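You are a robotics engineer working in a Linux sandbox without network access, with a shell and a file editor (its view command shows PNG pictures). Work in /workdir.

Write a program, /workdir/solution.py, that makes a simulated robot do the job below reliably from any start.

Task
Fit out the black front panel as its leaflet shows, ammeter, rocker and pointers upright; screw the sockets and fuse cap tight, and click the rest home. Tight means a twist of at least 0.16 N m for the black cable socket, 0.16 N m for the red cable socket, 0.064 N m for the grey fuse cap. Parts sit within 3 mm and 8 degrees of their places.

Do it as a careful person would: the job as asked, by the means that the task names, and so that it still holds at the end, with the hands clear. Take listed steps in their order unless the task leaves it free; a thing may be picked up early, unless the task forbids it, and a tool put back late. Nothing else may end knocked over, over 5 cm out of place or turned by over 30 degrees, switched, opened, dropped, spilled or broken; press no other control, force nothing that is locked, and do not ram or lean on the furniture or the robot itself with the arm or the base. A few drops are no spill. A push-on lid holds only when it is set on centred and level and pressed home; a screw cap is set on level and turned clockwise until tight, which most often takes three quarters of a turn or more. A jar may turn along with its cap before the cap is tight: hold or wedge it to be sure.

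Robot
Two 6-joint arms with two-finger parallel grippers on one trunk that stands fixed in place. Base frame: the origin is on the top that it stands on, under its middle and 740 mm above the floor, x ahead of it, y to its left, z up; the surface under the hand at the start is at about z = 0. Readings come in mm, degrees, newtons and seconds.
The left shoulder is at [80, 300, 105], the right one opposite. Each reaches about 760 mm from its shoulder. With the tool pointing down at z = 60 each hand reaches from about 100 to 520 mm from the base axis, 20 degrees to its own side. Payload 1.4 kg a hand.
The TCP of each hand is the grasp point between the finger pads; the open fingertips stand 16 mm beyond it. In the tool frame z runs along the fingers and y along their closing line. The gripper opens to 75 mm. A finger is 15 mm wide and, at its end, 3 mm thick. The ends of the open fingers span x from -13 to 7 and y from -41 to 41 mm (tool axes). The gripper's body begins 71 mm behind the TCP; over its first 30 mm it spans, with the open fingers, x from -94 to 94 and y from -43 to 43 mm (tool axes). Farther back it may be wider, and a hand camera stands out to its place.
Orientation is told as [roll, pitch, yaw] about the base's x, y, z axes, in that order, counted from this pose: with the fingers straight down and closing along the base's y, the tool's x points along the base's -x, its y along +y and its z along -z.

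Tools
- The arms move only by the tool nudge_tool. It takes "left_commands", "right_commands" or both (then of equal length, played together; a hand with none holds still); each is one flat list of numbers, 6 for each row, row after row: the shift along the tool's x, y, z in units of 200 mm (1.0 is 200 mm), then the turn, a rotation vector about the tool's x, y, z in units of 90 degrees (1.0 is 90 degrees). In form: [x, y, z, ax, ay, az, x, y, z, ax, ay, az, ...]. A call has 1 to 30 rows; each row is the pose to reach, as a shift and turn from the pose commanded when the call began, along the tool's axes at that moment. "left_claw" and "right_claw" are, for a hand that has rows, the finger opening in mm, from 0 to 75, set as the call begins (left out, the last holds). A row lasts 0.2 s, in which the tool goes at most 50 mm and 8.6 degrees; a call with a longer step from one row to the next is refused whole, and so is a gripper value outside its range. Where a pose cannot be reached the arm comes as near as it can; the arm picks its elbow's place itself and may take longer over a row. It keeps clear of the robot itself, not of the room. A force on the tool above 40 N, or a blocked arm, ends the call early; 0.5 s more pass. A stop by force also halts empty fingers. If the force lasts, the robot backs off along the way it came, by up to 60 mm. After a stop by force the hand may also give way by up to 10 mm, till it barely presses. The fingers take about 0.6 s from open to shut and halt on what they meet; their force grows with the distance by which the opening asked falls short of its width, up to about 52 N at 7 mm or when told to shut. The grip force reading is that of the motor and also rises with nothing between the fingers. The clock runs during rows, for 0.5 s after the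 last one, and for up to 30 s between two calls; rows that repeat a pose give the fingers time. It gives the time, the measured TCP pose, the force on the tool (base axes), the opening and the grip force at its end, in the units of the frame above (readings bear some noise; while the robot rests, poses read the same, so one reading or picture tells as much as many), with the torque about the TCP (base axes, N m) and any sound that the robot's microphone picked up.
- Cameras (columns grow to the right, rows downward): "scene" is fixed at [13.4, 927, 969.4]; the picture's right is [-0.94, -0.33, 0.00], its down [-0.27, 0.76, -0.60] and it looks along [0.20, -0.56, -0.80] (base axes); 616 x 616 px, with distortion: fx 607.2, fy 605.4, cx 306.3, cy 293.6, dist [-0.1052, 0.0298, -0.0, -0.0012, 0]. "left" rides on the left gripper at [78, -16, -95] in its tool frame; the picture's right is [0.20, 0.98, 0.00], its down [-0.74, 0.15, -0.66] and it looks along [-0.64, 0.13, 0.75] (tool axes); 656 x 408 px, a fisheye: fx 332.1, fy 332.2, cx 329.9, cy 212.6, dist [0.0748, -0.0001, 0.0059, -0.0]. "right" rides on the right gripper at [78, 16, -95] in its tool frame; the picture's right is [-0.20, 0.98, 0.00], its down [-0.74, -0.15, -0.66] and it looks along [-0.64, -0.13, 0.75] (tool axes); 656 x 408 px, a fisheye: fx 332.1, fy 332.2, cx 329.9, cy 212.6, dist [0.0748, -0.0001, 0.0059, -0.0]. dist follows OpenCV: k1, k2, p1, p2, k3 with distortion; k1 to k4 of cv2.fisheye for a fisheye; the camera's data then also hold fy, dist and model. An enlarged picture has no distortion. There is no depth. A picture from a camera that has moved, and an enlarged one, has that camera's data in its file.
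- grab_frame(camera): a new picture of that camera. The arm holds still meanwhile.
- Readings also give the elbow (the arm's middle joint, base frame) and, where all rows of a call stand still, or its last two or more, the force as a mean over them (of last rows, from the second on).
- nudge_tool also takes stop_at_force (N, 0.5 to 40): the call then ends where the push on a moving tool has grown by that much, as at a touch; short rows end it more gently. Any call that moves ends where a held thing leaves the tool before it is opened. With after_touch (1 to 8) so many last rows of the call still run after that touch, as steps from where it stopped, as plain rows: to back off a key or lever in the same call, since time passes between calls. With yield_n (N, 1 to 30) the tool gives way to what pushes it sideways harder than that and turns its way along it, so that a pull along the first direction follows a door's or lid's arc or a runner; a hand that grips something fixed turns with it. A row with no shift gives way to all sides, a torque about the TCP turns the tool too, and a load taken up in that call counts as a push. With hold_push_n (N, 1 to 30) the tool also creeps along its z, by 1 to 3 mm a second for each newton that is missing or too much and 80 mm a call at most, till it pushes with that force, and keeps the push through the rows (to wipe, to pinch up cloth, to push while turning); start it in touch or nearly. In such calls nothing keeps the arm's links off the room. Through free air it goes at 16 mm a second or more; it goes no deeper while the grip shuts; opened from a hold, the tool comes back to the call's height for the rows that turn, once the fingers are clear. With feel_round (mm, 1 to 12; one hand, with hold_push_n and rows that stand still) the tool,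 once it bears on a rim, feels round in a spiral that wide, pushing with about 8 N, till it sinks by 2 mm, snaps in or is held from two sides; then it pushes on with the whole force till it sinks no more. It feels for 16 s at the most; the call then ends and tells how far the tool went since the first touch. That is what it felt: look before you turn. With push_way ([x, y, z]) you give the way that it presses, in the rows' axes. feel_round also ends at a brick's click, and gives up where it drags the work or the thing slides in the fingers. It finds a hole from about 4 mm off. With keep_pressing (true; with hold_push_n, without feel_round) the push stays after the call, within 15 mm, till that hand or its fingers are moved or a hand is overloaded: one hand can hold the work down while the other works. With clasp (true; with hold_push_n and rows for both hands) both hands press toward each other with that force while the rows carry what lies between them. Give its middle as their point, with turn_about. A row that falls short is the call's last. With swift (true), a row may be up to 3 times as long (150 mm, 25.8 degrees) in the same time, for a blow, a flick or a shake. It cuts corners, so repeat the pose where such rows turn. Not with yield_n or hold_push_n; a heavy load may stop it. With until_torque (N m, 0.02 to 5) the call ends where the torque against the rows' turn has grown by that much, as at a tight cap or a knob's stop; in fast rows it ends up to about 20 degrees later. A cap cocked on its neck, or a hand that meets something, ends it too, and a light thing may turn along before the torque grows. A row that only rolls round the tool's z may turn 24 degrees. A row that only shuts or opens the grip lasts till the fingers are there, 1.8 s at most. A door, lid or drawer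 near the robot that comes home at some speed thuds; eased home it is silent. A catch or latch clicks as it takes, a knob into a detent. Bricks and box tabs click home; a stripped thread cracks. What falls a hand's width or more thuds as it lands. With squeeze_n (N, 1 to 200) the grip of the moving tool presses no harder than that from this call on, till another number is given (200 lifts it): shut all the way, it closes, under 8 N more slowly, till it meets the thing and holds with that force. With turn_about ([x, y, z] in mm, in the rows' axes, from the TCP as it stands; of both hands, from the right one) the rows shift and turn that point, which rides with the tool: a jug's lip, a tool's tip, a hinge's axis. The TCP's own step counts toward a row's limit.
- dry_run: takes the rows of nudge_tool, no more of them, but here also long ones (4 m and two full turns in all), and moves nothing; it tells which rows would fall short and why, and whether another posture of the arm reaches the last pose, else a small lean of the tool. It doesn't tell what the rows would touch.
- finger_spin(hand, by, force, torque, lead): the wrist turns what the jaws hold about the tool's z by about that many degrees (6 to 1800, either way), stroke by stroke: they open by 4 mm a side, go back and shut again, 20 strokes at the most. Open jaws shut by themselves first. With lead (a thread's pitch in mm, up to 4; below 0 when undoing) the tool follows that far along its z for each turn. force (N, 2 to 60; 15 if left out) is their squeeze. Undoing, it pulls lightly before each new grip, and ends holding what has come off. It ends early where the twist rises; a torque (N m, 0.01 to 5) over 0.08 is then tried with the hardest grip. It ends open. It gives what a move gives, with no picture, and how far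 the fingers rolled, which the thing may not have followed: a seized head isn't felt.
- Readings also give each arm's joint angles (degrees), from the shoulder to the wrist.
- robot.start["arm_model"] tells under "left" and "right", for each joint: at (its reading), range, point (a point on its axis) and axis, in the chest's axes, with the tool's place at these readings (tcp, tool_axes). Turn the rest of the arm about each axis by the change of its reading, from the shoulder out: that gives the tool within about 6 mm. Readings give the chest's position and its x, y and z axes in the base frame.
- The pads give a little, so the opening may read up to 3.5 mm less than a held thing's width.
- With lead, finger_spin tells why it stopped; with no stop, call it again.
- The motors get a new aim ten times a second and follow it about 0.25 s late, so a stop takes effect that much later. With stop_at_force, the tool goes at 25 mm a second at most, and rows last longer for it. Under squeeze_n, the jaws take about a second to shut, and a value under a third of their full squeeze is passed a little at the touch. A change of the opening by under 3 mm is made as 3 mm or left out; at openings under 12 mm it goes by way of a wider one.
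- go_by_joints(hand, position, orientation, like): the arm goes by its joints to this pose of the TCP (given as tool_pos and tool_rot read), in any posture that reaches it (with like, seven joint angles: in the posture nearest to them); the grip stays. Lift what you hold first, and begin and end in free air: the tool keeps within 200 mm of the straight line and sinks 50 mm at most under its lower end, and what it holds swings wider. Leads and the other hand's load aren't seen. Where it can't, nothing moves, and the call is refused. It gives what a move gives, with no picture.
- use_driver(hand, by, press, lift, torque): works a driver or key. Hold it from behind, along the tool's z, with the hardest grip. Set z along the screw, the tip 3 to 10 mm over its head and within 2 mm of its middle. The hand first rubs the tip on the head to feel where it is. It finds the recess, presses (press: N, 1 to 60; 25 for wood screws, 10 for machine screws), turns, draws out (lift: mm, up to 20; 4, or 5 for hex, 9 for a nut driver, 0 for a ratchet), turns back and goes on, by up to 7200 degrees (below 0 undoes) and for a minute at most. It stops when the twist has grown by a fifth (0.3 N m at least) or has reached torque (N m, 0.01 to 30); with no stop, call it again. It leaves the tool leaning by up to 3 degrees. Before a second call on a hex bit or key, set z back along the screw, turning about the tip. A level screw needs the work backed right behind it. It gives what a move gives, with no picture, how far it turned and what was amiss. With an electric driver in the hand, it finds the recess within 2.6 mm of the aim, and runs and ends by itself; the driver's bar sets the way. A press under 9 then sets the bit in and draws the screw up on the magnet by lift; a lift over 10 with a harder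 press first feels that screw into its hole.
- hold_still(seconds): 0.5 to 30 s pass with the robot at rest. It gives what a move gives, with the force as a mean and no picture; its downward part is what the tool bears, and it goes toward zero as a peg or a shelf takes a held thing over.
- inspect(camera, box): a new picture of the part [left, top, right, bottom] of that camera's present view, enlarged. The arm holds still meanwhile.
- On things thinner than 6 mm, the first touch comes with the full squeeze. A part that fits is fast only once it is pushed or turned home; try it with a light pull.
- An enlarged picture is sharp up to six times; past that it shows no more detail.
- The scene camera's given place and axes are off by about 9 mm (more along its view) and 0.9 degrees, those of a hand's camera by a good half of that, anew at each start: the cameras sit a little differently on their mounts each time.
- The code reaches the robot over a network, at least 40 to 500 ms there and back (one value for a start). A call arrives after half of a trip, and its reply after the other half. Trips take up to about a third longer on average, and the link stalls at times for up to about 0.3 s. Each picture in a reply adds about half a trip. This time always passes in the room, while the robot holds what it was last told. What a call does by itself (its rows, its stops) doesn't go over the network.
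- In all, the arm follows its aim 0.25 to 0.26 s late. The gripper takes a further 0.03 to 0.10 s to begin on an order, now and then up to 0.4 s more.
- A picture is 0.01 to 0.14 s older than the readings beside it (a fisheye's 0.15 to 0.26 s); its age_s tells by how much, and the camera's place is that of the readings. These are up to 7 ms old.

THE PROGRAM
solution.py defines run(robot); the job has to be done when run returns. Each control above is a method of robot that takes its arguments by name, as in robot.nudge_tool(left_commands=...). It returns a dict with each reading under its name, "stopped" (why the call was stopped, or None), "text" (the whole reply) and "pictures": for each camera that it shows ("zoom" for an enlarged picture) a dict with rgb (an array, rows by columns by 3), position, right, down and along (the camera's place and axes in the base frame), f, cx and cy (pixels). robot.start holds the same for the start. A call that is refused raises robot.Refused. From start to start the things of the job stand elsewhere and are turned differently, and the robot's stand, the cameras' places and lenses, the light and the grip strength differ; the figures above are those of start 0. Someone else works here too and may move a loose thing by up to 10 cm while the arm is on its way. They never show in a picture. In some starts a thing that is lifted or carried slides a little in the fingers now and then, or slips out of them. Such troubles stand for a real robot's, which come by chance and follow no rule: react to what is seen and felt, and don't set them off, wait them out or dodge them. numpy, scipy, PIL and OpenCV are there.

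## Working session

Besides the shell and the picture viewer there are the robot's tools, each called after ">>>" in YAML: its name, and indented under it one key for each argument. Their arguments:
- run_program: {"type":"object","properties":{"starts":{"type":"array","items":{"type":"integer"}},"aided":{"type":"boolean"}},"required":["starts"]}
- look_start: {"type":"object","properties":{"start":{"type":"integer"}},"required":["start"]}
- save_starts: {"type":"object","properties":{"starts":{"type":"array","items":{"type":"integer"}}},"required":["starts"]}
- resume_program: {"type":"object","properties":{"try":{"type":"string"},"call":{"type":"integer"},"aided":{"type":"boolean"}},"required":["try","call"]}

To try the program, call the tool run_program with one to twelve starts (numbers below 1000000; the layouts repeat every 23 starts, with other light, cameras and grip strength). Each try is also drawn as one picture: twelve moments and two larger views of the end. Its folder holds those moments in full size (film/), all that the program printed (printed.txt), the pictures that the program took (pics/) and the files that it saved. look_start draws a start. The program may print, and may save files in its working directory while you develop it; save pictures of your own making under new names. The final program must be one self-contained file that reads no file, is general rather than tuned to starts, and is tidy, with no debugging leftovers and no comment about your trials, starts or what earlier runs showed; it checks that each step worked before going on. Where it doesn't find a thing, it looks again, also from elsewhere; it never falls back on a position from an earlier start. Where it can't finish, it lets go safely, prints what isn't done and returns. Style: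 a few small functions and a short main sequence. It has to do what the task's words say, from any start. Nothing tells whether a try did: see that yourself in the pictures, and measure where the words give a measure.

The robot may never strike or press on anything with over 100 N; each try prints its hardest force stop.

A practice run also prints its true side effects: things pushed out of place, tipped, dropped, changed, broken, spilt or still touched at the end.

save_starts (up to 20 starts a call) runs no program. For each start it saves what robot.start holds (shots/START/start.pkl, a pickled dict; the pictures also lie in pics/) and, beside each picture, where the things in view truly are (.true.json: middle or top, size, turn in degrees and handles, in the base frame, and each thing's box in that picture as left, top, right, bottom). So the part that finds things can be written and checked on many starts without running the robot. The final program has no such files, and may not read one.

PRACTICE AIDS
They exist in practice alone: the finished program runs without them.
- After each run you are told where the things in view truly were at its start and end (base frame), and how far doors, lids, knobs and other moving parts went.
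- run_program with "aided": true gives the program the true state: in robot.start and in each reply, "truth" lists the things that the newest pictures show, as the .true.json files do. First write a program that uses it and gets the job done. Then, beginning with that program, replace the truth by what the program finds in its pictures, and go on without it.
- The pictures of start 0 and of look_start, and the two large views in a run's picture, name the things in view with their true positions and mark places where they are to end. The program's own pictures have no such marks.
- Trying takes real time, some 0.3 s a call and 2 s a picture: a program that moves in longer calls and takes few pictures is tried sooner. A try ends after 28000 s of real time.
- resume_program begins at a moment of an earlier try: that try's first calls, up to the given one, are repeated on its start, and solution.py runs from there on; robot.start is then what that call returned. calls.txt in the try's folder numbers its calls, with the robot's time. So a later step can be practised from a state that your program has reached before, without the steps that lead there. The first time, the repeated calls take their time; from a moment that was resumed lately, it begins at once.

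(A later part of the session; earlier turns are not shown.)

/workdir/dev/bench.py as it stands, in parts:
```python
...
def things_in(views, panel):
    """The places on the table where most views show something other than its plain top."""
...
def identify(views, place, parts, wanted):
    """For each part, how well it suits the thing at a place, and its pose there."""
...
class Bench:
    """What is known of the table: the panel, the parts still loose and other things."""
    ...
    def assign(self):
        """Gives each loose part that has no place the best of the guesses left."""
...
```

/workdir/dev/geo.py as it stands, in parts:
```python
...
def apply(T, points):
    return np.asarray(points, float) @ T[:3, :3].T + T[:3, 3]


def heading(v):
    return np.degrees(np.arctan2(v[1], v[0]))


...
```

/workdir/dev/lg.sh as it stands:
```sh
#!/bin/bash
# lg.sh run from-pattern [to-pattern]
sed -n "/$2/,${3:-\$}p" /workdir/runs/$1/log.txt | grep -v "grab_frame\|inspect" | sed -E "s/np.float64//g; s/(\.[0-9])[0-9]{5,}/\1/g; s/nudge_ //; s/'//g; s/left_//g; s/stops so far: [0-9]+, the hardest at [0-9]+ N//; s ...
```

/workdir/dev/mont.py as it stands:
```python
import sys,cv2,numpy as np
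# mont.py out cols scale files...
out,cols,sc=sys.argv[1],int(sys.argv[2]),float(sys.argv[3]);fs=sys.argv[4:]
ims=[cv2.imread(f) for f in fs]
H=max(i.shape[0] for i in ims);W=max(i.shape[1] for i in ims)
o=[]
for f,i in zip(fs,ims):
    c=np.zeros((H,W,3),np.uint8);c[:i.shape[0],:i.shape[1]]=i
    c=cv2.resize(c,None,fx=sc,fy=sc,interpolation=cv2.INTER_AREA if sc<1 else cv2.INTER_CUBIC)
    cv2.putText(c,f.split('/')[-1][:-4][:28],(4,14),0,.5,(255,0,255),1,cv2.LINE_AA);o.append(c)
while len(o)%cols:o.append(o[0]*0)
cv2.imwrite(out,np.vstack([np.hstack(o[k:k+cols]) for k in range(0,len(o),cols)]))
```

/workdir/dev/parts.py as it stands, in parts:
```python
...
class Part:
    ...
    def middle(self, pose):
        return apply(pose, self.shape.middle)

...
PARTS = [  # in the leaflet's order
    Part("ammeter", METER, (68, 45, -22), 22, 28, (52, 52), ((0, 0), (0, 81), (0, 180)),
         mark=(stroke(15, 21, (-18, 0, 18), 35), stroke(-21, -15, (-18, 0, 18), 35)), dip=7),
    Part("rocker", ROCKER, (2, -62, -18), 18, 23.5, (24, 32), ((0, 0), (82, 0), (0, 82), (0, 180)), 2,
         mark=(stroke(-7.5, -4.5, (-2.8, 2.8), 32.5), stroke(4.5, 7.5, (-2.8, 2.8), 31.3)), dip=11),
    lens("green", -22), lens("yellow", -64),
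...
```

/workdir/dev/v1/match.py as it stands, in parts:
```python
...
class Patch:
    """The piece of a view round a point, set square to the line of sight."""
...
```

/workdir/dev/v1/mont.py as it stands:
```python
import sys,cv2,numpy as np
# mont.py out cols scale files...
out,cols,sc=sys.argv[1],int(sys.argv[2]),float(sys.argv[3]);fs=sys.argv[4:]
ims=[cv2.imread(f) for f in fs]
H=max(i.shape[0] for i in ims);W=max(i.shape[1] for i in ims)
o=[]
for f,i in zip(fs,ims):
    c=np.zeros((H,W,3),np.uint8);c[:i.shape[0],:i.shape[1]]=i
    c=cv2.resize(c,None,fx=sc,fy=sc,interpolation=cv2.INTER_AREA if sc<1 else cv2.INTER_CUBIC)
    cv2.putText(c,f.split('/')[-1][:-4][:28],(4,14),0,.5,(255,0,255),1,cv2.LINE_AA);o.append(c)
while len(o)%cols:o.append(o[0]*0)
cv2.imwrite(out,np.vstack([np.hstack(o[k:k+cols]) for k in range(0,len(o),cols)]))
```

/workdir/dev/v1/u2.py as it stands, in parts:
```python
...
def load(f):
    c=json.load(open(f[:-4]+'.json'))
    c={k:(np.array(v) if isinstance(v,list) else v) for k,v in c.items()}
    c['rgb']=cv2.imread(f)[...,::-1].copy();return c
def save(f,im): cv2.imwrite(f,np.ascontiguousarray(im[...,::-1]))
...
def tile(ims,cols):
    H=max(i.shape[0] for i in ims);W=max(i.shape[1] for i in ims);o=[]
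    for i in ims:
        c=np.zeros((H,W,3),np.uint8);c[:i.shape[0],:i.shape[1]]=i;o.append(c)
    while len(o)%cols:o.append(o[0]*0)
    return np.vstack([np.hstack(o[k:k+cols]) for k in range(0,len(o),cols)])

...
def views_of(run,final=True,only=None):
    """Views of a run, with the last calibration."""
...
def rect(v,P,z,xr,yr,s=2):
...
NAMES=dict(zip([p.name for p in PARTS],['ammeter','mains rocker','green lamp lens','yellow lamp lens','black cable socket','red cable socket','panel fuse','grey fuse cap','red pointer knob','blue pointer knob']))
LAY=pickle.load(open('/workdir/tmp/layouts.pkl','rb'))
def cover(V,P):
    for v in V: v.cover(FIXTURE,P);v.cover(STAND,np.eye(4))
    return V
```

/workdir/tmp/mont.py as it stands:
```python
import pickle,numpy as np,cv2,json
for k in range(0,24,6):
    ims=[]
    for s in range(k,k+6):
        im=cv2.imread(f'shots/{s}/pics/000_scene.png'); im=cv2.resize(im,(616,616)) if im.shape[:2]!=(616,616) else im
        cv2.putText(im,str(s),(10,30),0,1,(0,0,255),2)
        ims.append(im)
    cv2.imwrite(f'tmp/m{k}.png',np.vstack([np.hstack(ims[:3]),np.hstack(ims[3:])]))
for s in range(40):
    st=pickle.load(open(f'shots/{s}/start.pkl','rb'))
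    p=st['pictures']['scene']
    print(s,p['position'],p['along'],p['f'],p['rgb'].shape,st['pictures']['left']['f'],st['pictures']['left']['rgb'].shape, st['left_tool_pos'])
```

View /workdir/runs/022_start13/film.png

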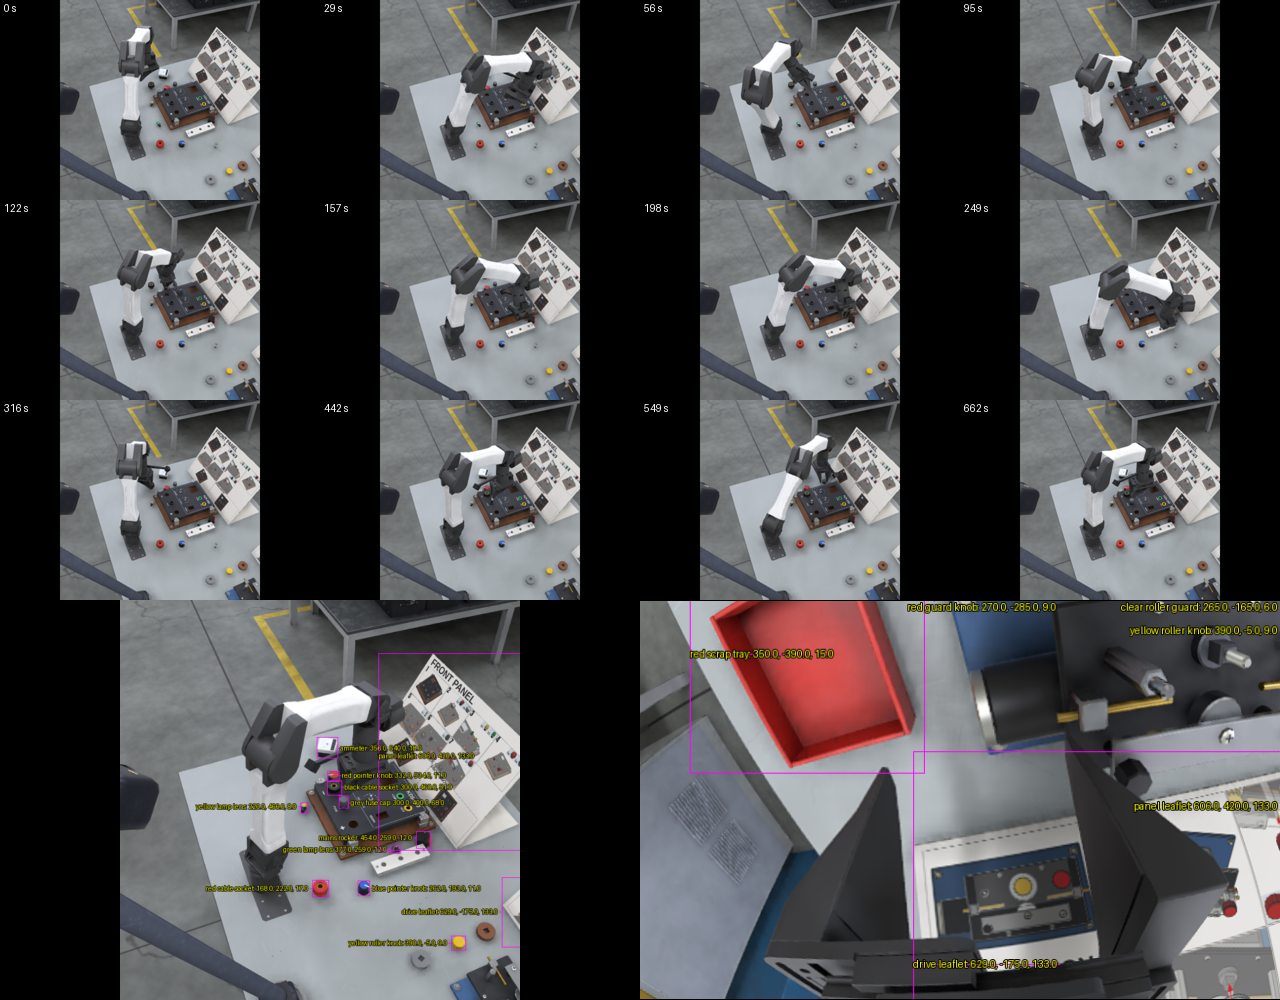

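```bash
cd /workdir; ls runs | head -12 | tr '\n' ' '; for d in runs/00[1-3]*; do echo $d $(ls $d/pics/*zoom.png 2>/dev/null | xargs -n1 basename 2>/dev/null| tr '\n' ' '); done; cat dev/e1.py | cut -c1-200; grep -n -B1 -A12 "fuse$" runs/019_start5/log.txt | head -5; sed -n '/===== fuse$/,/===== fuse cap/p' runs/019_start5/log.txt | tail -14 | cut -c1-170
```

```text
002_start1 004_start1 005_start0 006_start0 007_start5 008_start5 009_start29 009_start6 010_start0 010_start29 010_start6 011_start0 runs/002_start1
def run(robot):
    a=Arm(robot)
    r=a.line([380,300,200],rpy(0,-12,0)); print(r['text']); print(r.keys(), r['pictures'].keys()); a.show()
    r=robot.grab_frame(camera='left'); print(r['text'],r.keys())
    r=robot.inspect(camera='left',box=[228,100,428,300]); print(r['text'],{k:(v if k!='rgb' else v.shape) for k,v in r['pictures']['zoom'].items()})
    r=robot.inspect(camera='left',box=[0,0,656,408]); print(r['text'],{k:(v if k!='rgb' else v.shape) for k,v in r['pictures']['zoom'].items()})
    r=robot.inspect(camera='left',box=[0,0,100,62]); print(r['text'],{k:(v if k!='rgb' else v.shape) for k,v in r['pictures']['zoom'].items()})
    for p,e in [([260,420,150],(0,0,30)),([300,440,110],(0,0,0)),([330,440,110],(0,0,90)),([330,400,120],(-35,0,90)),([330,470,110],(0,0,-60))]:
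        print(ik(np.array(p,float),rpy(*e)))
        a.line(p,rpy(*e)); a.show()
        robot.grab_frame(camera='left')
    robot.grab_frame(camera='scene')
    robot.inspect(camera='scene',box=[100,200,350,450])
    a.line([330,470,110],rpy(0,0,-60),claw=0,hold=4); a.show()
    robot.grab_frame(camera='left')
    robot.inspect(camera='scene',box=[100,200,350,450])
492-[ 1336] seen [-1.13 -0.1   1.25 -0.27  0.54 -0.67] 0.4
493:[ 1336] ===== fuse
494-[ 1340] #298 nudge_ 18 {'left_claw': 75} t 997.9 [213.6, 121.8, 138.7] F [-0.6, 0.7, 0.7] Tz 0.0 w 74.8 0.0 
495-[ 1341] #299 inspect
496-[ 1342] measure fuse [('fuse', np.float64(0.36)), ('fuse cap', np.float64(0.06))]
[ 1383] #320 nudge_ 3 {'left_claw': 20.7} t 1028.8 [298.6, 347.4, 76.8] F [-1.9, -0.2, -0.9] Tz 0.0 w 20.6 0.1 
[ 1385] #321 nudge_ 3  t 1030.0 [295.7, 346.9, 120.0] F [0.3, -0.7, -1.9] Tz 0.04 w 20.6 0.1 
[ 1386] #322 inspect
[ 1386] seen [ 0.86  0.9  -0.42  2.09 -0.14 -0.04] 0.27
[ 1388] #323 nudge_ 4 {'left_claw': 0} t 1031.8 [306.0, 350.3, 109.7] F [0.4, -0.2, 0.7] Tz 0.02 w 0.0 0.1 
[ 1389] #324 nudge_ 2  t 1032.9 [303.6, 349.2, 91.9] F [-1.8, -1.0, -0.2] Tz 0.03 w 0.0 0.0 
[ 1391] #325 nudge_ 5  t 1034.5 [303.9, 348.5, 88.2] F [2.2, 1.3, 11.5] Tz -0.02 w 0.0 0.0 
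[ 1391] touch [-0.33 -0.5  -5.67  0.11 -0.2   0.15]
[ 1394] #326 nudge_ 14 {'stop_at_force': 24} t 1037.0 [300.7, 348.8, 88.1] F [-2.6, -1.1, 1.6] Tz 0.02 w 0.0 0.0 stopped in row 8 (left hand): the force on the tool chang
[ 1394] pressed [ 2.77  0.28 -6.59 -0.38 -2.63  0.34]
[ 1395] #327 nudge_ 2  t 1038.0 [305.4, 348.7, 107.2] F [-1.4, 0.0, -0.3] Tz -0.01 w 0.0 0.1 
[ 1396] #328 inspect
[ 1396] seen [ 1.06  1.02  0.29  1.89 -0.84 -0.05] 0.26
[ 1396] ===== fuse cap
```

```bash
cd /workdir; python3 dev/mont.py tmp/m.png 3 0.8 $(ls runs/022_start10/pics/*_left.png | sed -n '2p;9,16p')
```

```text
(no output)
```

View /workdir/tmp/m.png

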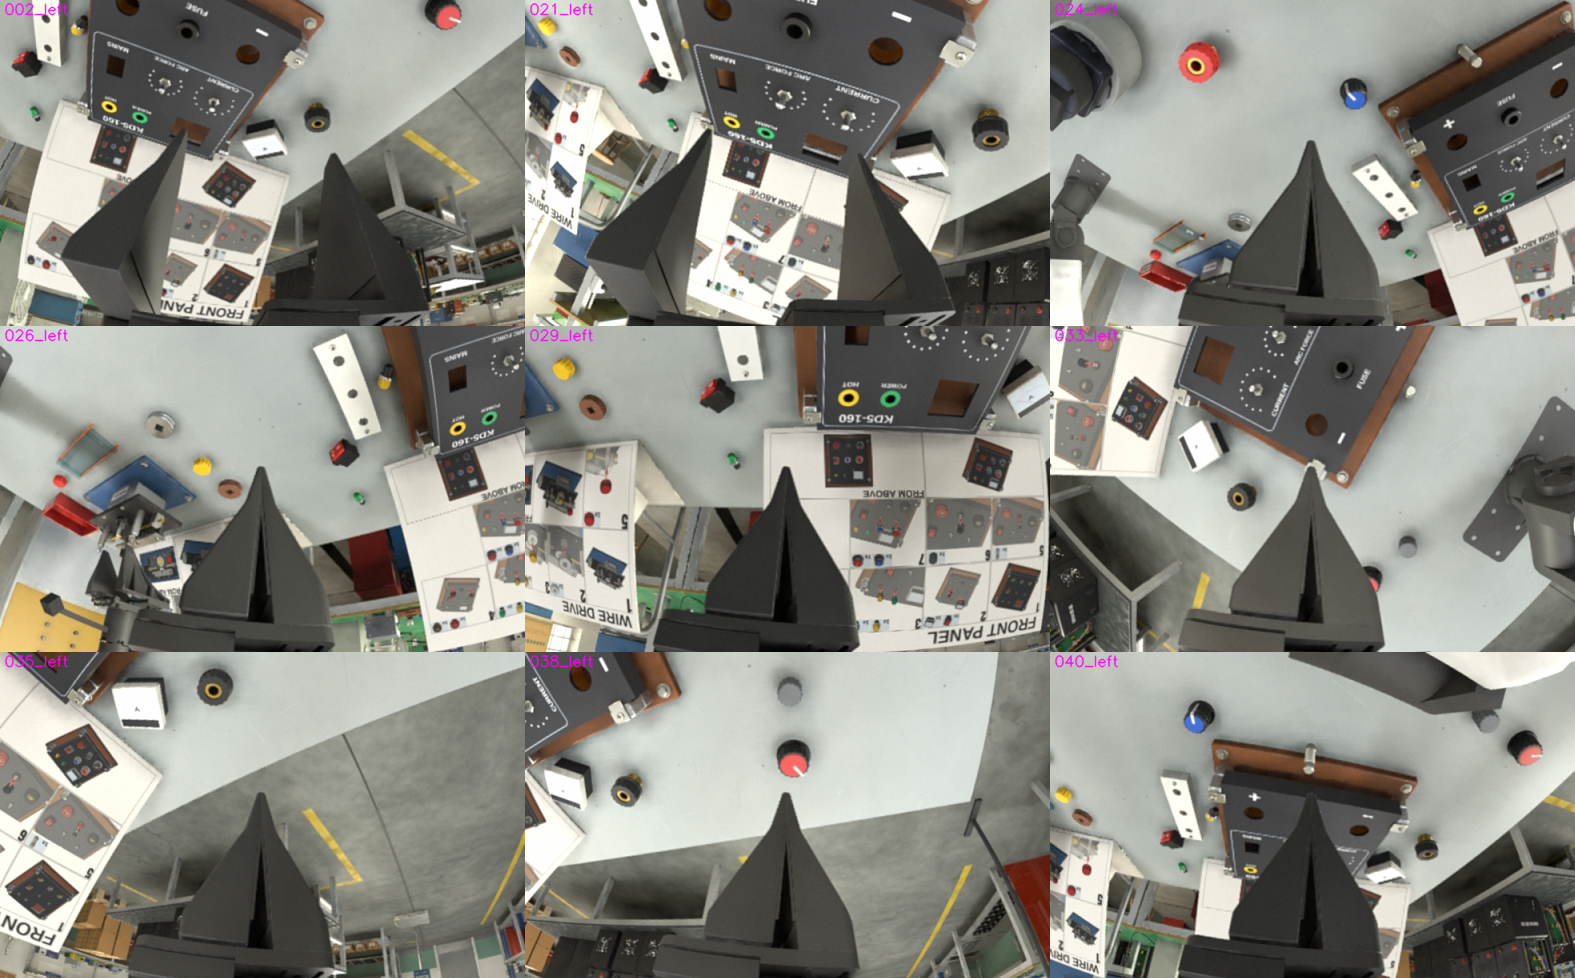

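```bash
cd /workdir; for f in runs/01[5-9]*/log.txt runs/02[01]*/log.txt; do awk -v f=$f '/=====/{p=$0; sub(/.*===== /,"",p)} /heard/{h=$0; sub(/.*heard: /,"",h); o=o" ["p":"substr(h,1,8)"]"} END{if(o)print f,o}' $f; done | sed 's/runs.//; s/.log.txt//' | cut -c1-220; dev/lg.sh 022_start13 "#25[3-9] " "/#260/" | cut -c1-120; dev/lg.sh 022_start20 "#8[2-5] " "/#85/" | cut -c1-120;  sed -n '/===== fuse cap/,/===== red/p' runs/019_start5/log.txt | tail -22 | cut -c1-190
```

```text
018_start5  [:snap]
019_start15  [green lens:snap / s] [yellow lens:thud, th] [black socket:thud / s] [red knob:snap / s] [blue knob:snap / s]
019_start5  [ammeter:snap / s] [rocker:snap / s] [red knob:snap / s] [blue knob:snap / s]
019_start6  [ammeter:snap / s] [green lens:snap / s] [red knob:snap / s] [blue knob:snap / s]
021_start0  [ammeter:snap]
021_start1  [ammeter:snap]
021_start15  [ammeter:snap] [rocker:thud]
021_start4  [ammeter:snap]
021_start8  [ammeter:snap]
#253 8 {claw: 0} t 462.2 [302.2 410.6 114.8] F [0.3 0.6 0.2] Tz -0.01 w 0.0 18.4 
#254 2 t 463.3 [299.3 410.0 101.1] F [0.4 -1.6 0.8] Tz -0.03 w 0.0 18.9 
#255 5 t 465.0 [298.9 409.9 88.3] F [2.8 1.2 8.5] Tz 0.01 w 0.0 19.0 
touch [ 0.87 0.35 -0.53 0.09 0.02 0.08]
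#256 14 t 468.5 [298.7 410.4 86.1] F [-2.3 -0.6 20.8] Tz 0.0 w 0.0 18.9 
pressed 20 [ 0.84 0.87 1.64 -0.12 0.11 -0.12]
#257 7 t 470.6 [297.9 410.5 84.6] F [-1.2 0.3 26.7] Tz 0.0 w 0.0 18.0 
pressed 27 [ 1.51 1.31 3.09 -0.43 0.3 -0.01]
#258 7 t 472.7 [297.0 410.0 81.0] F [-0.2 -0.5 30.9] Tz -0.03 w 0.0 18.2 
pressed 34 [ 2.47 1.22 6.47 -0.57 0.98 -0. ]
#259 8 t 475.1 [297.7 409.7 96.1] F [-2.8 -1.3 -1.9] Tz -0.01 w 0.0 18.4 
#260 3 t 476.4 [299.9 409.6 127.2] F [-0.4 0.0 -0.3] Tz -0.04 w 0.0 18.7 
#82 2 t 175.0 [448.9 376.1 95.0] F [3.7 0.5 1.3] Tz 0.02 w 0.0 41.1 
#83 5 t 176.8 [449.4 377.3 83.4] F [1.0 -0.4 4.2] Tz 0.02 w 0.0 41.1 
touch [ 0.19 0.38 -1.19 -0.81 -0.03 -0.05]
#84 14 t 180.3 [448.6 375.2 80.1] F [0.8 0.7 19.7] Tz -0.04 w 0.0 41.8 heard: snap
pressed 20 [-1.7 -0.77 2.12 0. -0.9 0.16]
#85 5 t 182.1 [447.7 377.4 93.2] F [1.6 0.3 0.4] Tz 0.02 w 0.0 41.5 
[ 1422] #341 nudge_ 3  t 1057.2 [300.7, 342.3, 92.7] F [-2.1, -0.8, 0.3] Tz -0.04 w 20.9 35.7 
[ 1424] #342 nudge_ 2  t 1058.3 [301.4, 342.7, 93.0] F [-1.8, -1.2, -0.1] Tz 0.04 w 20.9 35.5 
[ 1425] #343 nudge_ 2  t 1059.3 [301.7, 343.4, 92.8] F [-1.2, -0.1, -0.4] Tz 0.02 w 20.9 35.8 
[ 1425] above 270 [-0.42  1.52  6.85 -9.28 -0.1   0.01]
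[ 1426] #344 nudge_ 4  t 1060.8 [301.2, 342.0, 85.6] F [0.5, 0.7, 1.6] Tz 0.01 w 20.9 36.0 
[ 1426] dipped 270 [ 0.35  0.25 -0.29 -9.12 -0.19 -0.28]
[ 1428] #345 nudge_ 3  t 1062.0 [300.4, 340.8, 82.2] F [-1.3, 1.4, 4.1] Tz 0.03 w 20.9 35.9 
[ 1428] dragged 270 [ 0.84 -0.76 -3.3  -8.1  -0.47 -0.01]
[ 1430] #346 nudge_ 4  t 1063.5 [297.1, 341.1, 77.6] F [0.6, 3.4, 3.7] Tz -0.07 w 20.6 35.0 
[ 1430] righted 270 [-1.14  0.13 -5.12  0.67  0.31 -0.49]
[ 1431] #347 nudge_ 3  t 1064.7 [297.2, 341.9, 77.7] F [-1.2, 0.8, 6.1] Tz -0.06 w 20.6 34.8 
[ 1431] sunk 270 [-1.69  0.79 -5.04  0.69  0.34 -0.69]
[ 1489] #348 finger 0 {'by': 720, 'force': 25, 'torque': 0.08320000000000001, 'lead': 2} t 1128.1 [299.5, 347.8, 73.7] F [1.0, -0.8, -0.3] Tz -0.03 w 75.1 0.0 fingers rolled: 192.0 / strokes
[ 1489] spun [ -2.86  -3.48  -1.2   -1.3    1.4  154.5 ]
[ 1541] #349 finger 0 {'by': 720, 'force': 25, 'torque': 0.08320000000000001, 'lead': 2} t 1191.7 [297.9, 348.6, 68.8] F [-0.9, 0.6, 0.6] Tz 0.01 w 74.5 0.0 fingers rolled: 23.0 / strokes: 2
[ 1541] spun [ -4.59  -3.95  -6.09  -1.1    1.19 154.42]
[ 1594] #350 finger 0 {'by': 720, 'force': 25, 'torque': 0.08320000000000001, 'lead': 2} t 1256.1 [300.1, 348.2, 65.5] F [0.5, 0.2, 0.9] Tz 0.0 w 74.8 0.0 fingers rolled: 39.0 / strokes: 2
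[ 1594] spun [ -2.13  -2.85  -9.66  -1.82   0.37 162.34]
[ 1596] #351 nudge_ 3  t 1257.4 [297.1, 348.5, 108.3] F [-0.8, -0.3, -1.3] Tz -0.01 w 74.8 0.1 
[ 1598] #352 inspect
[ 1598] seen [ 0.01 -0.35  4.06  0.57 -0.27  0.04] 0.45
[ 1598] ===== red knob
```

```bash
cd /workdir; cat tmp/p1.py; cat dev/u2.py | head -80; python3 - <<'E'
import pickle
p=pickle.load(open('/workdir/tmp/pan.pkl','rb')); print(type(p), list(p.items())[:3] if isinstance(p,dict) else p[:3])
E
ls shots | tr '\n' ' '
```

```text
exec(open('/workdir/dev/u2.py').read())
note=lambda *a:None
class FA:
    errors=USUAL_ERRORS
    def can_reach(s,T,*a):
        d=T[:3,3]-FOOT;rel=abs(wrap(heading(-T[:,0])-heading(d)));tilt=np.degrees(np.arcsin(-T[2,0]));r=norm(d[:2])
        tab={0:[180,180,150,110,100,110,110,120],-10:[150,150,130,100,100,100,110,120],-20:[130,130,120,100,90,100,110,120],-30:[110,110,110,110,90,90,100,110],-40:[90,90,100,100,100,90,90,110]}
        if -80<wrap(heading(-T[:,0])-heading(d))<-25: r+=20
        return r>=tab[int(np.clip(round(tilt/10),-4,0)*10)][min(int(round(rel/15)),7)]-5
PAN=pickle.load(open('/workdir/tmp/pan.pkl','rb'))
def setup(k):
    b=Bench(FA(),upright(*PAN[k],0,50))
    for p in [p for p in PARTS if NAMES[p.name] in LAY[k]]:
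        t=LAY[k][NAMES[p.name]];tilt=(0,0) if t['tilt']<20 else ((0,95) if 'lens' in p.name else (82,0))
        b.places[p]=p.resting(*t['centre'][:2],t['yaw']+(0 if 'lens' in p.name else 90),tilt)
    return b
def way(b,p):
    steps=''
    for i in range(5):
        pl=Plan(b,p)
        try: g=pl.choose(b.places[p],0)
        except Mishap: return steps+'X'
        steps+=f'{np.degrees(np.arcsin(-g.tool[2,0])):.0f}({g.cost:.0f})'
        on=pl.onward(g.held); st=pl.stopover(g.held) if on>15 else (np.inf,)
        if on<st[0]: return steps+('F' if pl.askew(g.held) else '')+(f'[{on:.0f}]' if on>10 else '')
        b.places[p]=st[2];steps+=f'>{np.degrees(np.arcsin(-st[1][2,0])):.0f}>'
    return steps+'?'
if __name__=='__main__':
  for k in map(int,sys.argv[1:]):
    b=setup(k);t0=time.time();out=[]
    for p in [p for p in PARTS if NAMES[p.name] in LAY[k]]:
        out.append(p.name[:3]+':'+way(b,p));b.loose.remove(p);del b.places[p]
    print(k,round(time.time()-t0),' '.join(out),flush=True)
import pickle,json,glob,sys,time
for f in ('geo','kin','vis','models'): exec(open(f'/workdir/dev/{f}.py').read())
np.set_printoptions(precision=2,suppress=True,linewidth=170)
def campose(c):
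    T=np.eye(4);T[:3,:3]=Rotation.from_matrix(np.array([c['right'],c['down'],c['along']]).T).as_matrix();T[:3,3]=c['position'];return T
def toolpose(r):
    T=shift(*r['left_tool_pos']);T[:3,:3]=Rotation.from_euler('xyz',r['left_tool_rot'],degrees=True).as_matrix()@np.diag([-1.,1,-1]);return T
def load(f):
    c=json.load(open(f[:-4]+'.json'))
    c={k:(np.array(v) if isinstance(v,list) else v) for k,v in c.items()}
    c['rgb']=cv2.imread(f)[...,::-1].copy();return c
def save(f,im): cv2.imwrite(f,np.ascontiguousarray(im[...,::-1]))
def draw(view,items,s=2,box=None,im=None):
    im=view.lens['rgb'] if im is None else im;o=np.zeros(2)
    if box is not None: im=im[max(box[1],0):box[3],max(box[0],0):box[2]];o=np.maximum(box[:2],0)
    im=cv2.resize(im,None,fx=s,fy=s,interpolation=cv2.INTER_CUBIC)
    for sh,T in items:
        for u in view.edges(sh,T)[1]: cv2.circle(im,tuple(np.round(((u-o+.5)*s-.5)*16).astype(int)),12,(255,0,255),-1,cv2.LINE_AA,4)
    return im
def tile(ims,cols):
    H=max(i.shape[0] for i in ims);W=max(i.shape[1] for i in ims);o=[]
    for i in ims:
        c=np.zeros((H,W,3),np.uint8);c[:i.shape[0],:i.shape[1]]=i;o.append(c)
    while len(o)%cols:o.append(o[0]*0)
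    return np.vstack([np.hstack(o[k:k+cols]) for k in range(0,len(o),cols)])

from scipy.spatial import cKDTree
def fit_params(build,x0,sig,reaches=(2,1,.6,.4,.3),step=.02,verbose=True):
    """build(x)-> list of (view,shape,pose)"""
    x0=np.array(x0,float);x=x0.copy();sig=np.array(sig,float)
    for reach in reaches:
        data=[]
        for v,sh,T in build(x):
            m=match_edges(v,sh,T,reach);p,n,aim,w,spread=m
            u=v.pixels(apply(T,p));data.append((u+n*(aim-(u*n).sum(1))[:,None],n,w,spread))
        def res(x):
            o=[]
            for (v,sh,T),(m,n,w,spread) in zip(build(x),data):
                _,u,a,_=v.edges(sh,T)
                f=lambda n:np.c_[n[:,0]**2-n[:,1]**2,2*n[:,0]*n[:,1]]*15
                _,i=cKDTree(np.c_[u,f(a)]).query(np.c_[m,f(n)]);o.append(((m-u[i])*a[i]).sum(1)*np.sign((a[i]*n).sum(1))/spread)
            return np.concatenate(o)
        w=np.concatenate([d[2] for d in data]);e=res(x)
        J=np.array([np.clip((res(x+step*d)-e)/step,-60,60) for d in np.eye(len(x))]).T;dx=np.zeros(len(x));Pm=np.diag(3/sig**2)
        for _ in range(8):
            t=w/(1+(e+J@dx)**2);dx=-np.linalg.solve((J.T*t)@J+Pm,(J.T*t)@e+Pm@(x-x0))
        x+=dx
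    if verbose: print('support',np.mean(w*(abs(e+J@dx)<2)).round(2),'sd',np.sqrt(np.diag(inv((J.T*t)@J+Pm))))
    return x
for f in ('parts','match','arm','panel','bench','plan'): exec(open(f'/workdir/dev/{f}.py').read())
def note(*a): print(*a)
def views_of(run,final=True,only=None):
    """Views of a run, with the last calibration."""
    recs=pickle.load(open(f'/workdir/runs/{run}/recs.pkl','rb'))
    files=[f for f in sorted(glob.glob(f'/workdir/runs/{run}/pics/*.png')) if not f.split('/')[-1].startswith('000')]
    files=files[-len(recs):]
    V=[];E=np.r_[recs[-1]['errors'],-2,0,0][:19]
    for r,f in zip(recs,files):
        if only is not None and r['n'] not in only: continue
        lens=dict(r['lens'],rgb=cv2.imread(f)[...,::-1].copy())
        cam,pose=r['camera'],r['pose']
        if final:
            M=inv(pose)@cam@inv(motion(r['errors'][10:16]));pose=true_tool(r['read'],E);cam=pose@M@motion(E[10:16])
        v=View(lens,cam,[(FINGERS[s],pose@shift(y=s*r['width']/2)) for s in FINGERS]);v.tag=r['tag'];v.n=r['n'];v.pose=pose;v.file=f;v.width=r['width'];V.append(v)
    return V
def rect(v,P,z,xr,yr,s=2):
    xs=np.arange(xr[1],xr[0],-1/s);ys=np.arange(yr[1],yr[0],-1/s)
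    c=apply(P,np.stack(np.meshgrid(xs,ys,[z],indexing='ij'),-1).reshape(-1,3))
    u=v.pixels(c).reshape(len(xs),-1,2).astype(np.float32)
    im=cv2.remap(v.lens['rgb'],u[...,0],u[...,1],cv2.INTER_CUBIC)
    for x in range(-1000,1000,50):
        i=int((xr[1]-x)*s);j=int((yr[1]-x)*s)
        if 0<=i<im.shape[0]: im[i,::4]=(255,0,255);cv2.putText(im,str(x),(0,i),0,.35,(255,255,0))
        if 0<=j<im.shape[1]: im[::4,j]=(255,0,255);cv2.putText(im,str(x),(j,10),0,.35,(255,255,0))
    return im
NAMES=dict(zip([p.name for p in PARTS],['ammeter','mains rocker','green lamp lens','yellow lamp lens','black cable socket','red cable socket','panel fuse','grey fuse cap','red pointer knob','blue pointer knob']))
LAY=pickle.load(open('/workdir/tmp/layouts.pkl','rb'))
def cover(V,P):
    for v in V: v.cover(FIXTURE,P);v.cover(STAND,np.eye(4))
    return V
<class 'dict'> [(0, array([325., 450.])), (1, array([275., 400.])), (2, array([375., 400.]))]
0 1 10 11 12 13 14 15 16 17 18 19 2 20 21 22 23 24 25 26 27 28 29 3 30 31 32 33 34 35 36 37 38 39 4 5 6 7 8 9 
```

```bash
cd /workdir; cat > tmp/r1.py <<'E'
exec(open('/workdir/dev/u2.py').read())
ims=[]
for s in (10,11,13,20,12):
    run=f'022_start{s}'
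    st=pickle.load(open(sorted(glob.glob(f'runs/{run}/state*.pkl'))[0],'rb'))
    V=views_of(run)[:15]
    for k in (9,):
        ims.append(rect(V[k],st['panel'],10,(-130,150),(-225,-75),2.0))
save('tmp/m.png',tile(ims,5))
PAN=pickle.load(open('tmp/pan.pkl','rb'))
for k in range(23):
    o=[]
    for p in PARTS:
        t=LAY[k].get(NAMES[p.name])
        if not t: o.append(p.name+'??'); continue
        x,y=np.array(t['centre'][:2])-PAN[k]
        d=min(norm(np.maximum(abs(np.array([x,y])-c)-h,0)) for c,h in (((0,0),(131,115.5)),((0,-170),(70.5,18.5))))
        if d<p.shape.radius+6 or x>125: o.append(f"{p.name}({x:.0f},{y:.0f}) d{d:.0f} t{t['tilt']} y{t['yaw']:.0f}")
    print(k,PAN[k],'; '.join(o))
E
python3 tmp/r1.py
```

```text
0 [325. 450.] yellow lens(129,-318) d142 t95 y40
1 [275. 400.] ammeter(100,146) d30 t0 y172; green lens(-147,-30) d16 t95 y124; black socket(-146,105) d15 t0 y13; red socket??
2 [375. 400.] green lens(-140,105) d9 t95 y95; yellow lens(182,-210) d107 t95 y-82; red socket(51,-135) d16 t0 y126; red knob(-19,142) d26 t0 y81
3 [375. 400.] green lens(-96,-131) d16 t95 y-17; fuse(205,-288) d167 t0 y34; fuse cap(-144,-100) d13 t0 y86
4 [375. 350.] ammeter(16,152) d36 t0 y-99; rocker(50,-132) d16 t0 y105; green lens(197,-270) d150 t95 y132; fuse(133,-274) d106 t0 y142
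5 [375. 350.] green lens(9,-135) d16 t95 y-121; red knob(-157,-6) d26 t0 y-173
6 [375. 400.] red socket(-80,-209) d23 t0 y-76
7 [375. 400.] rocker(88,-178) d18 t82 y102; red socket(-129,-137) d22 t0 y176; fuse(-149,113) d18 t0 y150; fuse cap(-24,129) d14 t0 y-12
8 [375. 300.] ammeter(-60,141) d26 t0 y-176; yellow lens(-8,-133) d18 t95 y161; black socket(-158,-44) d27 t0 y36; red socket(220,-274) d172 t0 y-66; blue knob(128,-287) d114 t0 y-162
9 [325. 450.] ammeter(50,154) d38 t0 y145; rocker(164,-263) d120 t82 y78; blue knob(2,-131) d16 t0 y88
10 [375. 300.] ammeter(62,156) d40 t0 y142; green lens(213,-220) d133 t95 y-167; yellow lens(-2,-127) d12 t95 y-27; fuse(-140,-12) d9 t0 y71
11 [375. 450.] rocker(146,-265) d107 t0 y-88; green lens(-39,-199) d10 t95 y156; yellow lens(10,-128) d12 t95 y-18; red knob(-150,-89) d19 t0 y110
12 [375. 400.] rocker(133,-298) d126 t82 y-163; fuse(112,124) d8 t0 y47
13 [375. 400.] rocker(79,-141) d14 t90 y143; red knob(-43,134) d18 t0 y75
14 [375. 400.] green lens(-123,-132) d16 t95 y20; yellow lens(97,131) d16 t95 y-43
15 [325. 250.] ammeter(10,158) d42 t0 y-72; fuse(85,-127) d12 t0 y26
16 [325. 450.] 
17 [375. 400.] rocker(69,-130) d14 t0 y-91; green lens(147,-286) d124 t95 y-80
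18 [375. 350.] rocker(133,-323) d148 t82 y138; green lens(127,-203) d58 t95 y60; red socket(-113,-137) d22 t0 y156; fuse(103,-122) d6 t0 y161
19 [375. 400.] 
20 [375. 400.] rocker(148,-292) d129 t82 y-154; yellow lens(-27,-134) d18 t95 y23
21 [325. 250.] green lens(-147,-35) d16 t95 y145; fuse(-151,-101) d20 t0 y-2
22 [375. 450.] ammeter(66,154) d38 t0 y-152; rocker(151,-327) d160 t82 y-13; yellow lens(-147,17) d16 t95 y126; red socket(57,-139) d12 t0 y23; fuse(105,-127) d12 t0 y17
```

View /workdir/tmp/m.png

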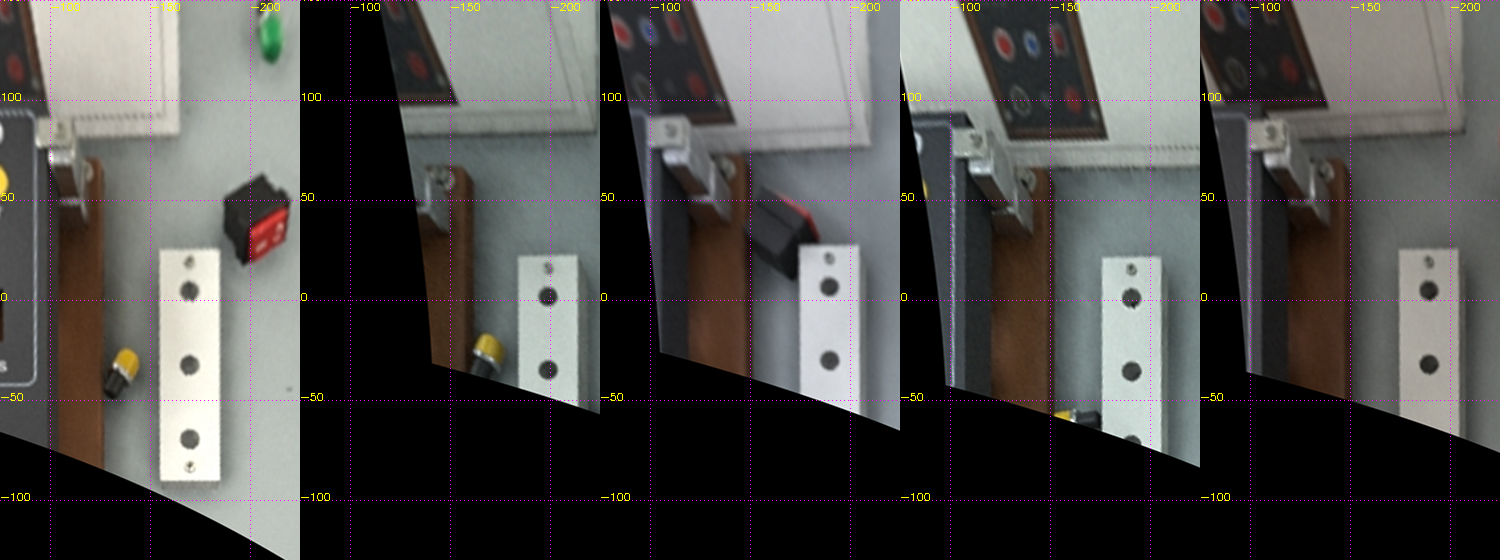

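```bash
cd /workdir; cat > tmp/r1.py <<'E'
exec(open('/workdir/dev/u2.py').read())
ims=[]
for s in (10,11,13,20,12):
    run=f'022_start{s}'
    st=pickle.load(open(sorted(glob.glob(f'runs/{run}/state*.pkl'))[0],'rb'))
    V=views_of(run)[:15]
    ims.append(rect(V[8 if s!=12 else 9],st['panel'],-40,(-100,150),(-225,-75),2.0))
    for i,T in st['places'].items():
        if i in (1,2,3): print(s,PARTS[i].name,apply(inv(st['panel']),PARTS[i].middle(T)),round(heading(T[:,2])),T[2,2].round(2),LAY[s][NAMES[PARTS[i].name]]['yaw'])
    print(s,'missing',[p.name for i,p in enumerate(PARTS) if i not in st['places']])
save('tmp/m.png',tile(ims,5))
E
python3 tmp/r1.py
```

```text
10 rocker [  89.93 -210.1   -38.29] -150 0.14 31.0
10 green lens [ 212.29 -219.52  -42.16] -165 -0.09 -167.0
10 yellow lens [  -2.63 -128.65  -42.16] -30 -0.09 -27.0
10 missing []
11 rocker [ 145.41 -268.93  -33.48] 0 1.0 -88.0
11 yellow lens [  11.71 -126.45  -42.16] -15 -0.09 -18.0
11 green lens [ -41.56 -200.92  -42.16] 150 -0.09 156.0
11 missing []
13 green lens [-169.76  -66.17  -42.16] 90 -0.09 94.0
13 rocker [  78.94 -140.74  -38.29] -30 0.14 143.0
13 yellow lens [-155.39   69.06  -42.16] 60 -0.09 55.0
13 missing []
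20 rocker [ 145.82 -294.52  -38.29] 30 0.14 -154.0
20 green lens [ -56.29 -277.17  -42.16] 135 -0.09 134.0
20 yellow lens [ -31.52 -155.57  -42.16] -75 -0.09 23.0
20 missing []
12 rocker [ 134.59 -300.72  -38.29] 15 0.14 -163.0
12 green lens [-148.89 -140.64  -42.16] 165 -0.09 166.0
12 yellow lens [ -86.01 -280.85  -42.16] -165 -0.09 -161.0
12 missing []
```

View /workdir/tmp/m.png

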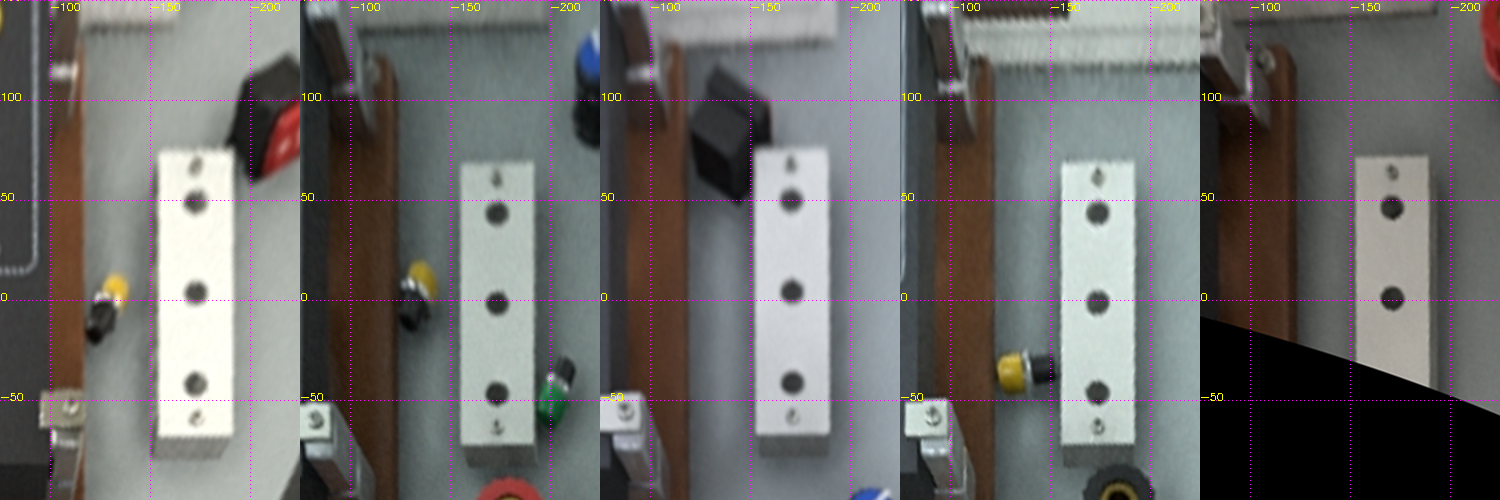

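```bash
cd /workdir; cat > tmp/s1.py <<'E'
exec(open('/workdir/dev/u2.py').read())
note=lambda *a:None
def survey_of(run):
    st=pickle.load(open(sorted(glob.glob(f'/workdir/runs/{run}/state*.pkl'))[0],'rb'))
    recs=pickle.load(open(f'/workdir/runs/{run}/recs.pkl','rb'))
    n=int(sorted(glob.glob(f'/workdir/runs/{run}/state*.pkl'))[0][-7:-4])
    ns=[r['n'] for r in recs if r['n']<=n]
    V=views_of(run,only=ns)
    C=pickle.load(open(f'/workdir/runs/{run}/calls.pkl','rb'))
    tr={}
    for k,name,kw,r in C:
        if k<=n and r.get('truth'): tr.update({x['name']:x for x in r['truth']})
    return V,st['panel'],tr
RUNS=[os.path.basename(r) for r in sorted(glob.glob('/workdir/runs/02[12]_*'))] if (os:=__import__('os')) else 0
if __name__=='__main__':
  for run in (sys.argv[1:] or RUNS):
    V,P,tr=survey_of(run);V=cover(V[-7:],P);t0=time.time()
    b=Bench(None,P);b.things=things_in(V,P)
    ours=[p for p in b.things if apply(inv(P),p)[1]>-385]
    b.guesses=[m for p in ours for m in identify(V,p,b.loose,None)];b.assign()
    o=[]
    for p in PARTS:
        t=tr.get(NAMES[p.name])
        if not t: o.append(p.name+' no truth'); continue
        c=np.array(t['centre']);d=min(norm((q-c)[:2]) for q in ours)
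        best=max([s for s,q,T in b.guesses if q is p and norm(q.middle(T)-c)<15],default=0)
        e=norm(p.middle(b.places[p])-c) if p in b.places else 999
        if e>10 or best<0.22: o.append(f'{p.name}@{apply(inv(P),c)[:2].round()} err{e:.0f} blob{d:.0f} sc{best:.2f}')
    print(run,len(ours),round(time.time()-t0),'; '.join(o),flush=True)
E
python3 tmp/s1.py
```

```text
021_start0 34 6 
021_start1 30 5 ammeter@[115. 139.] err16 blob31 sc0.43; rocker@[ 137. -252.] err14 blob25 sc0.46; green lens@[-132.  -36.] err999 blob8 sc0.00; yellow lens@[ -20. -318.] err15 blob21 sc0.43; black socket@[-131.   99.] err16 blob30 sc0.00; red socket@[-115. -181.] err16 blob21 sc0.00; fuse@[-128. -299.] err15 blob12 sc0.38; fuse cap@[-158.  250.] err15 blob10 sc0.00; red knob@[ 86. 222.] err15 blob19 sc0.00; blue knob@[-104. -256.] err14 blob19 sc0.52
021_start15 32 6 ammeter@[ 25. 156.] err13 blob35 sc0.42; rocker@[   4. -357.] err19 blob29 sc0.00; green lens@[  74. -241.] err17 blob26 sc0.00; yellow lens@[-113. -175.] err18 blob24 sc0.00; black socket@[-42. 241.] err14 blob17 sc0.56; red socket@[ 140. -237.] err15 blob19 sc0.46; fuse@[ 102. -128.] err16 blob26 sc0.10; fuse cap@[-95. 295.] err13 blob16 sc0.32; red knob@[-86. 177.] err14 blob24 sc0.57; blue knob@[ -35. -291.] err18 blob25 sc0.00
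021_start2 30 5 ammeter@[ 93. 257.] err11 blob20 sc0.50; green lens@[-130.  101.] err13 blob19 sc0.29; fuse@[-203. -158.] err12 blob14 sc0.28; red knob@[-10. 138.] err11 blob20 sc0.58
021_start3 38 7 
021_start4 38 7 
021_start7 35 7 ammeter@[ 30. 175.] err29 blob22 sc0.00; rocker@[  66. -172.] err25 blob34 sc0.00; green lens@[-215. -111.] err23 blob25 sc0.00; yellow lens@[-105. -260.] err25 blob14 sc0.00; black socket@[-133.  166.] err29 blob27 sc0.00; red socket@[-152. -134.] err23 blob23 sc0.00; fuse@[-176.  115.] err28 blob24 sc0.00; fuse cap@[-51. 133.] err27 blob21 sc0.00; red knob@[-89. 240.] err29 blob28 sc0.00; blue knob@[ -47. -232.] err25 blob21 sc0.00
021_start8 27 5 
022_start10 31 6 
022_start11 31 6 green lens@[ -30. -201.] err11 blob24 sc0.30; black socket@[-218.   17.] err11 blob12 sc0.60; blue knob@[ 120. -224.] err11 blob18 sc0.60
022_start12 34 6 fuse@[120. 123.] err327 blob33 sc0.06
022_start13 31 6 ammeter@[  1. 239.] err19 blob25 sc0.00; rocker@[  97. -142.] err18 blob15 sc0.00; green lens@[-152.  -66.] err18 blob21 sc0.00; yellow lens@[-136.   66.] err20 blob25 sc0.00; black socket@[-96. 180.] err19 blob23 sc0.00; red socket@[-190. -177.] err18 blob13 sc0.00; fuse@[  40. -277.] err16 blob10 sc0.00; fuse cap@[ 32. 150.] err19 blob23 sc0.00; red knob@[-23. 134.] err19 blob19 sc0.00; blue knob@[ -96. -207.] err17 blob26 sc0.00
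022_start14 39 6 ammeter@[  5. 169.] err11 blob19 sc0.47; rocker@[  38. -253.] err11 blob7 sc0.56; green lens@[-134. -130.] err11 blob6 sc0.36; yellow lens@[ 86. 133.] err11 blob4 sc0.38; black socket@[ 80. 273.] err13 blob10 sc0.43; red socket@[-168. -276.] err12 blob7 sc0.50; red knob@[-190.   89.] err11 blob12 sc0.56; blue knob@[ -61. -271.] err11 blob5 sc0.60
022_start16 31 5 
022_start17 23 4 
022_start20 36 6 yellow lens@[ -28. -134.] err22 blob8 sc0.00
022_start4 40 7 
022_start9 34 6 ammeter@[ 40. 157.] err10 blob16 sc0.43; rocker@[ 156. -260.] err10 blob9 sc0.54; green lens@[  45. -293.] err10 blob3 sc0.48; yellow lens@[  -3. -273.] err10 blob6 sc0.49; black socket@[-106.  211.] err11 blob13 sc0.49; red socket@[  85. -215.] err10 blob13 sc0.48; fuse@[ -77. -312.] err10 blob0 sc0.39; red knob@[-214.   -1.] err10 blob12 sc0.45
```

```bash
cd /workdir; python3 - <<'E'
s=open('tmp/s1.py').read()
s=s.replace("c=np.array(t['centre']);","c=apply(P,np.array(t['centre'])-(*PAN[int(run.split('start')[1])%23],50));").replace("if __name__","PAN=pickle.load(open('/workdir/tmp/pan.pkl','rb'))\nif __name__")
s=s.replace("print(run,len(ours)","print(run,(P[:2,3]-PAN[int(run.split('start')[1])%23]).round(),round(heading(P[:,0]),1),len(ours)")
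open('tmp/s1.py','w').write(s)
E
python3 tmp/s1.py
```

```text
021_start0 [-2.  6.] 0.8 34 6 
021_start1 [-15.   7.] 0.0 30 5 green lens@[-147.  -30.] err999 blob8 sc0.00
021_start15 [-16.   2.] -0.5 32 5 
021_start2 [-10.   4.] -0.4 30 5 
021_start3 [2. 0.] -0.3 38 6 
021_start4 [ 5. -5.] -0.4 38 6 
021_start7 [25. -5.] -1.0 35 6 
021_start8 [-2.  1.] 0.1 27 4 
022_start10 [-3.  4.] 0.2 31 5 
022_start11 [-10.   2.] 0.3 31 5 
022_start12 [-8.  1.] -0.1 34 6 fuse@[112. 124.] err323 blob28 sc0.06
022_start13 [-19.   1.] 0.4 31 6 
022_start14 [11. -2.] -0.1 39 6 
022_start16 [ 4. -1.] -0.1 31 5 
022_start17 [-4.  3.] 0.2 23 4 
022_start20 [1. 0.] 0.2 36 6 yellow lens@[ -27. -134.] err22 blob9 sc0.00
022_start4 [ 5. -5.] -0.2 40 7 
022_start9 [ 9. -3.] -0.2 34 6 
```

```bash
cd /workdir; cat > tmp/s2.py <<'E'
exec(open('/workdir/tmp/s1.py').read().split("if __name__")[0])
ims=[]
for run,xy in (('021_start1',(-147,-30)),('022_start12',(112,124)),('022_start20',(-30,-134))):
    V,P,tr=survey_of(run);V=cover(V[-7:],P)
    for v in V:
        p=Patch(v,apply(P,(*xy,-38)),60)
        im=np.uint8(np.clip(p.rgb*170,0,255)); im[p.clear<.5]=im[p.clear<.5]*(1,.6,1)
        ims.append(cv2.resize(im,(200,200),interpolation=cv2.INTER_CUBIC))
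save('tmp/m.png',tile(ims,7))
E
python3 tmp/s2.py
```

```text
(no output)
```

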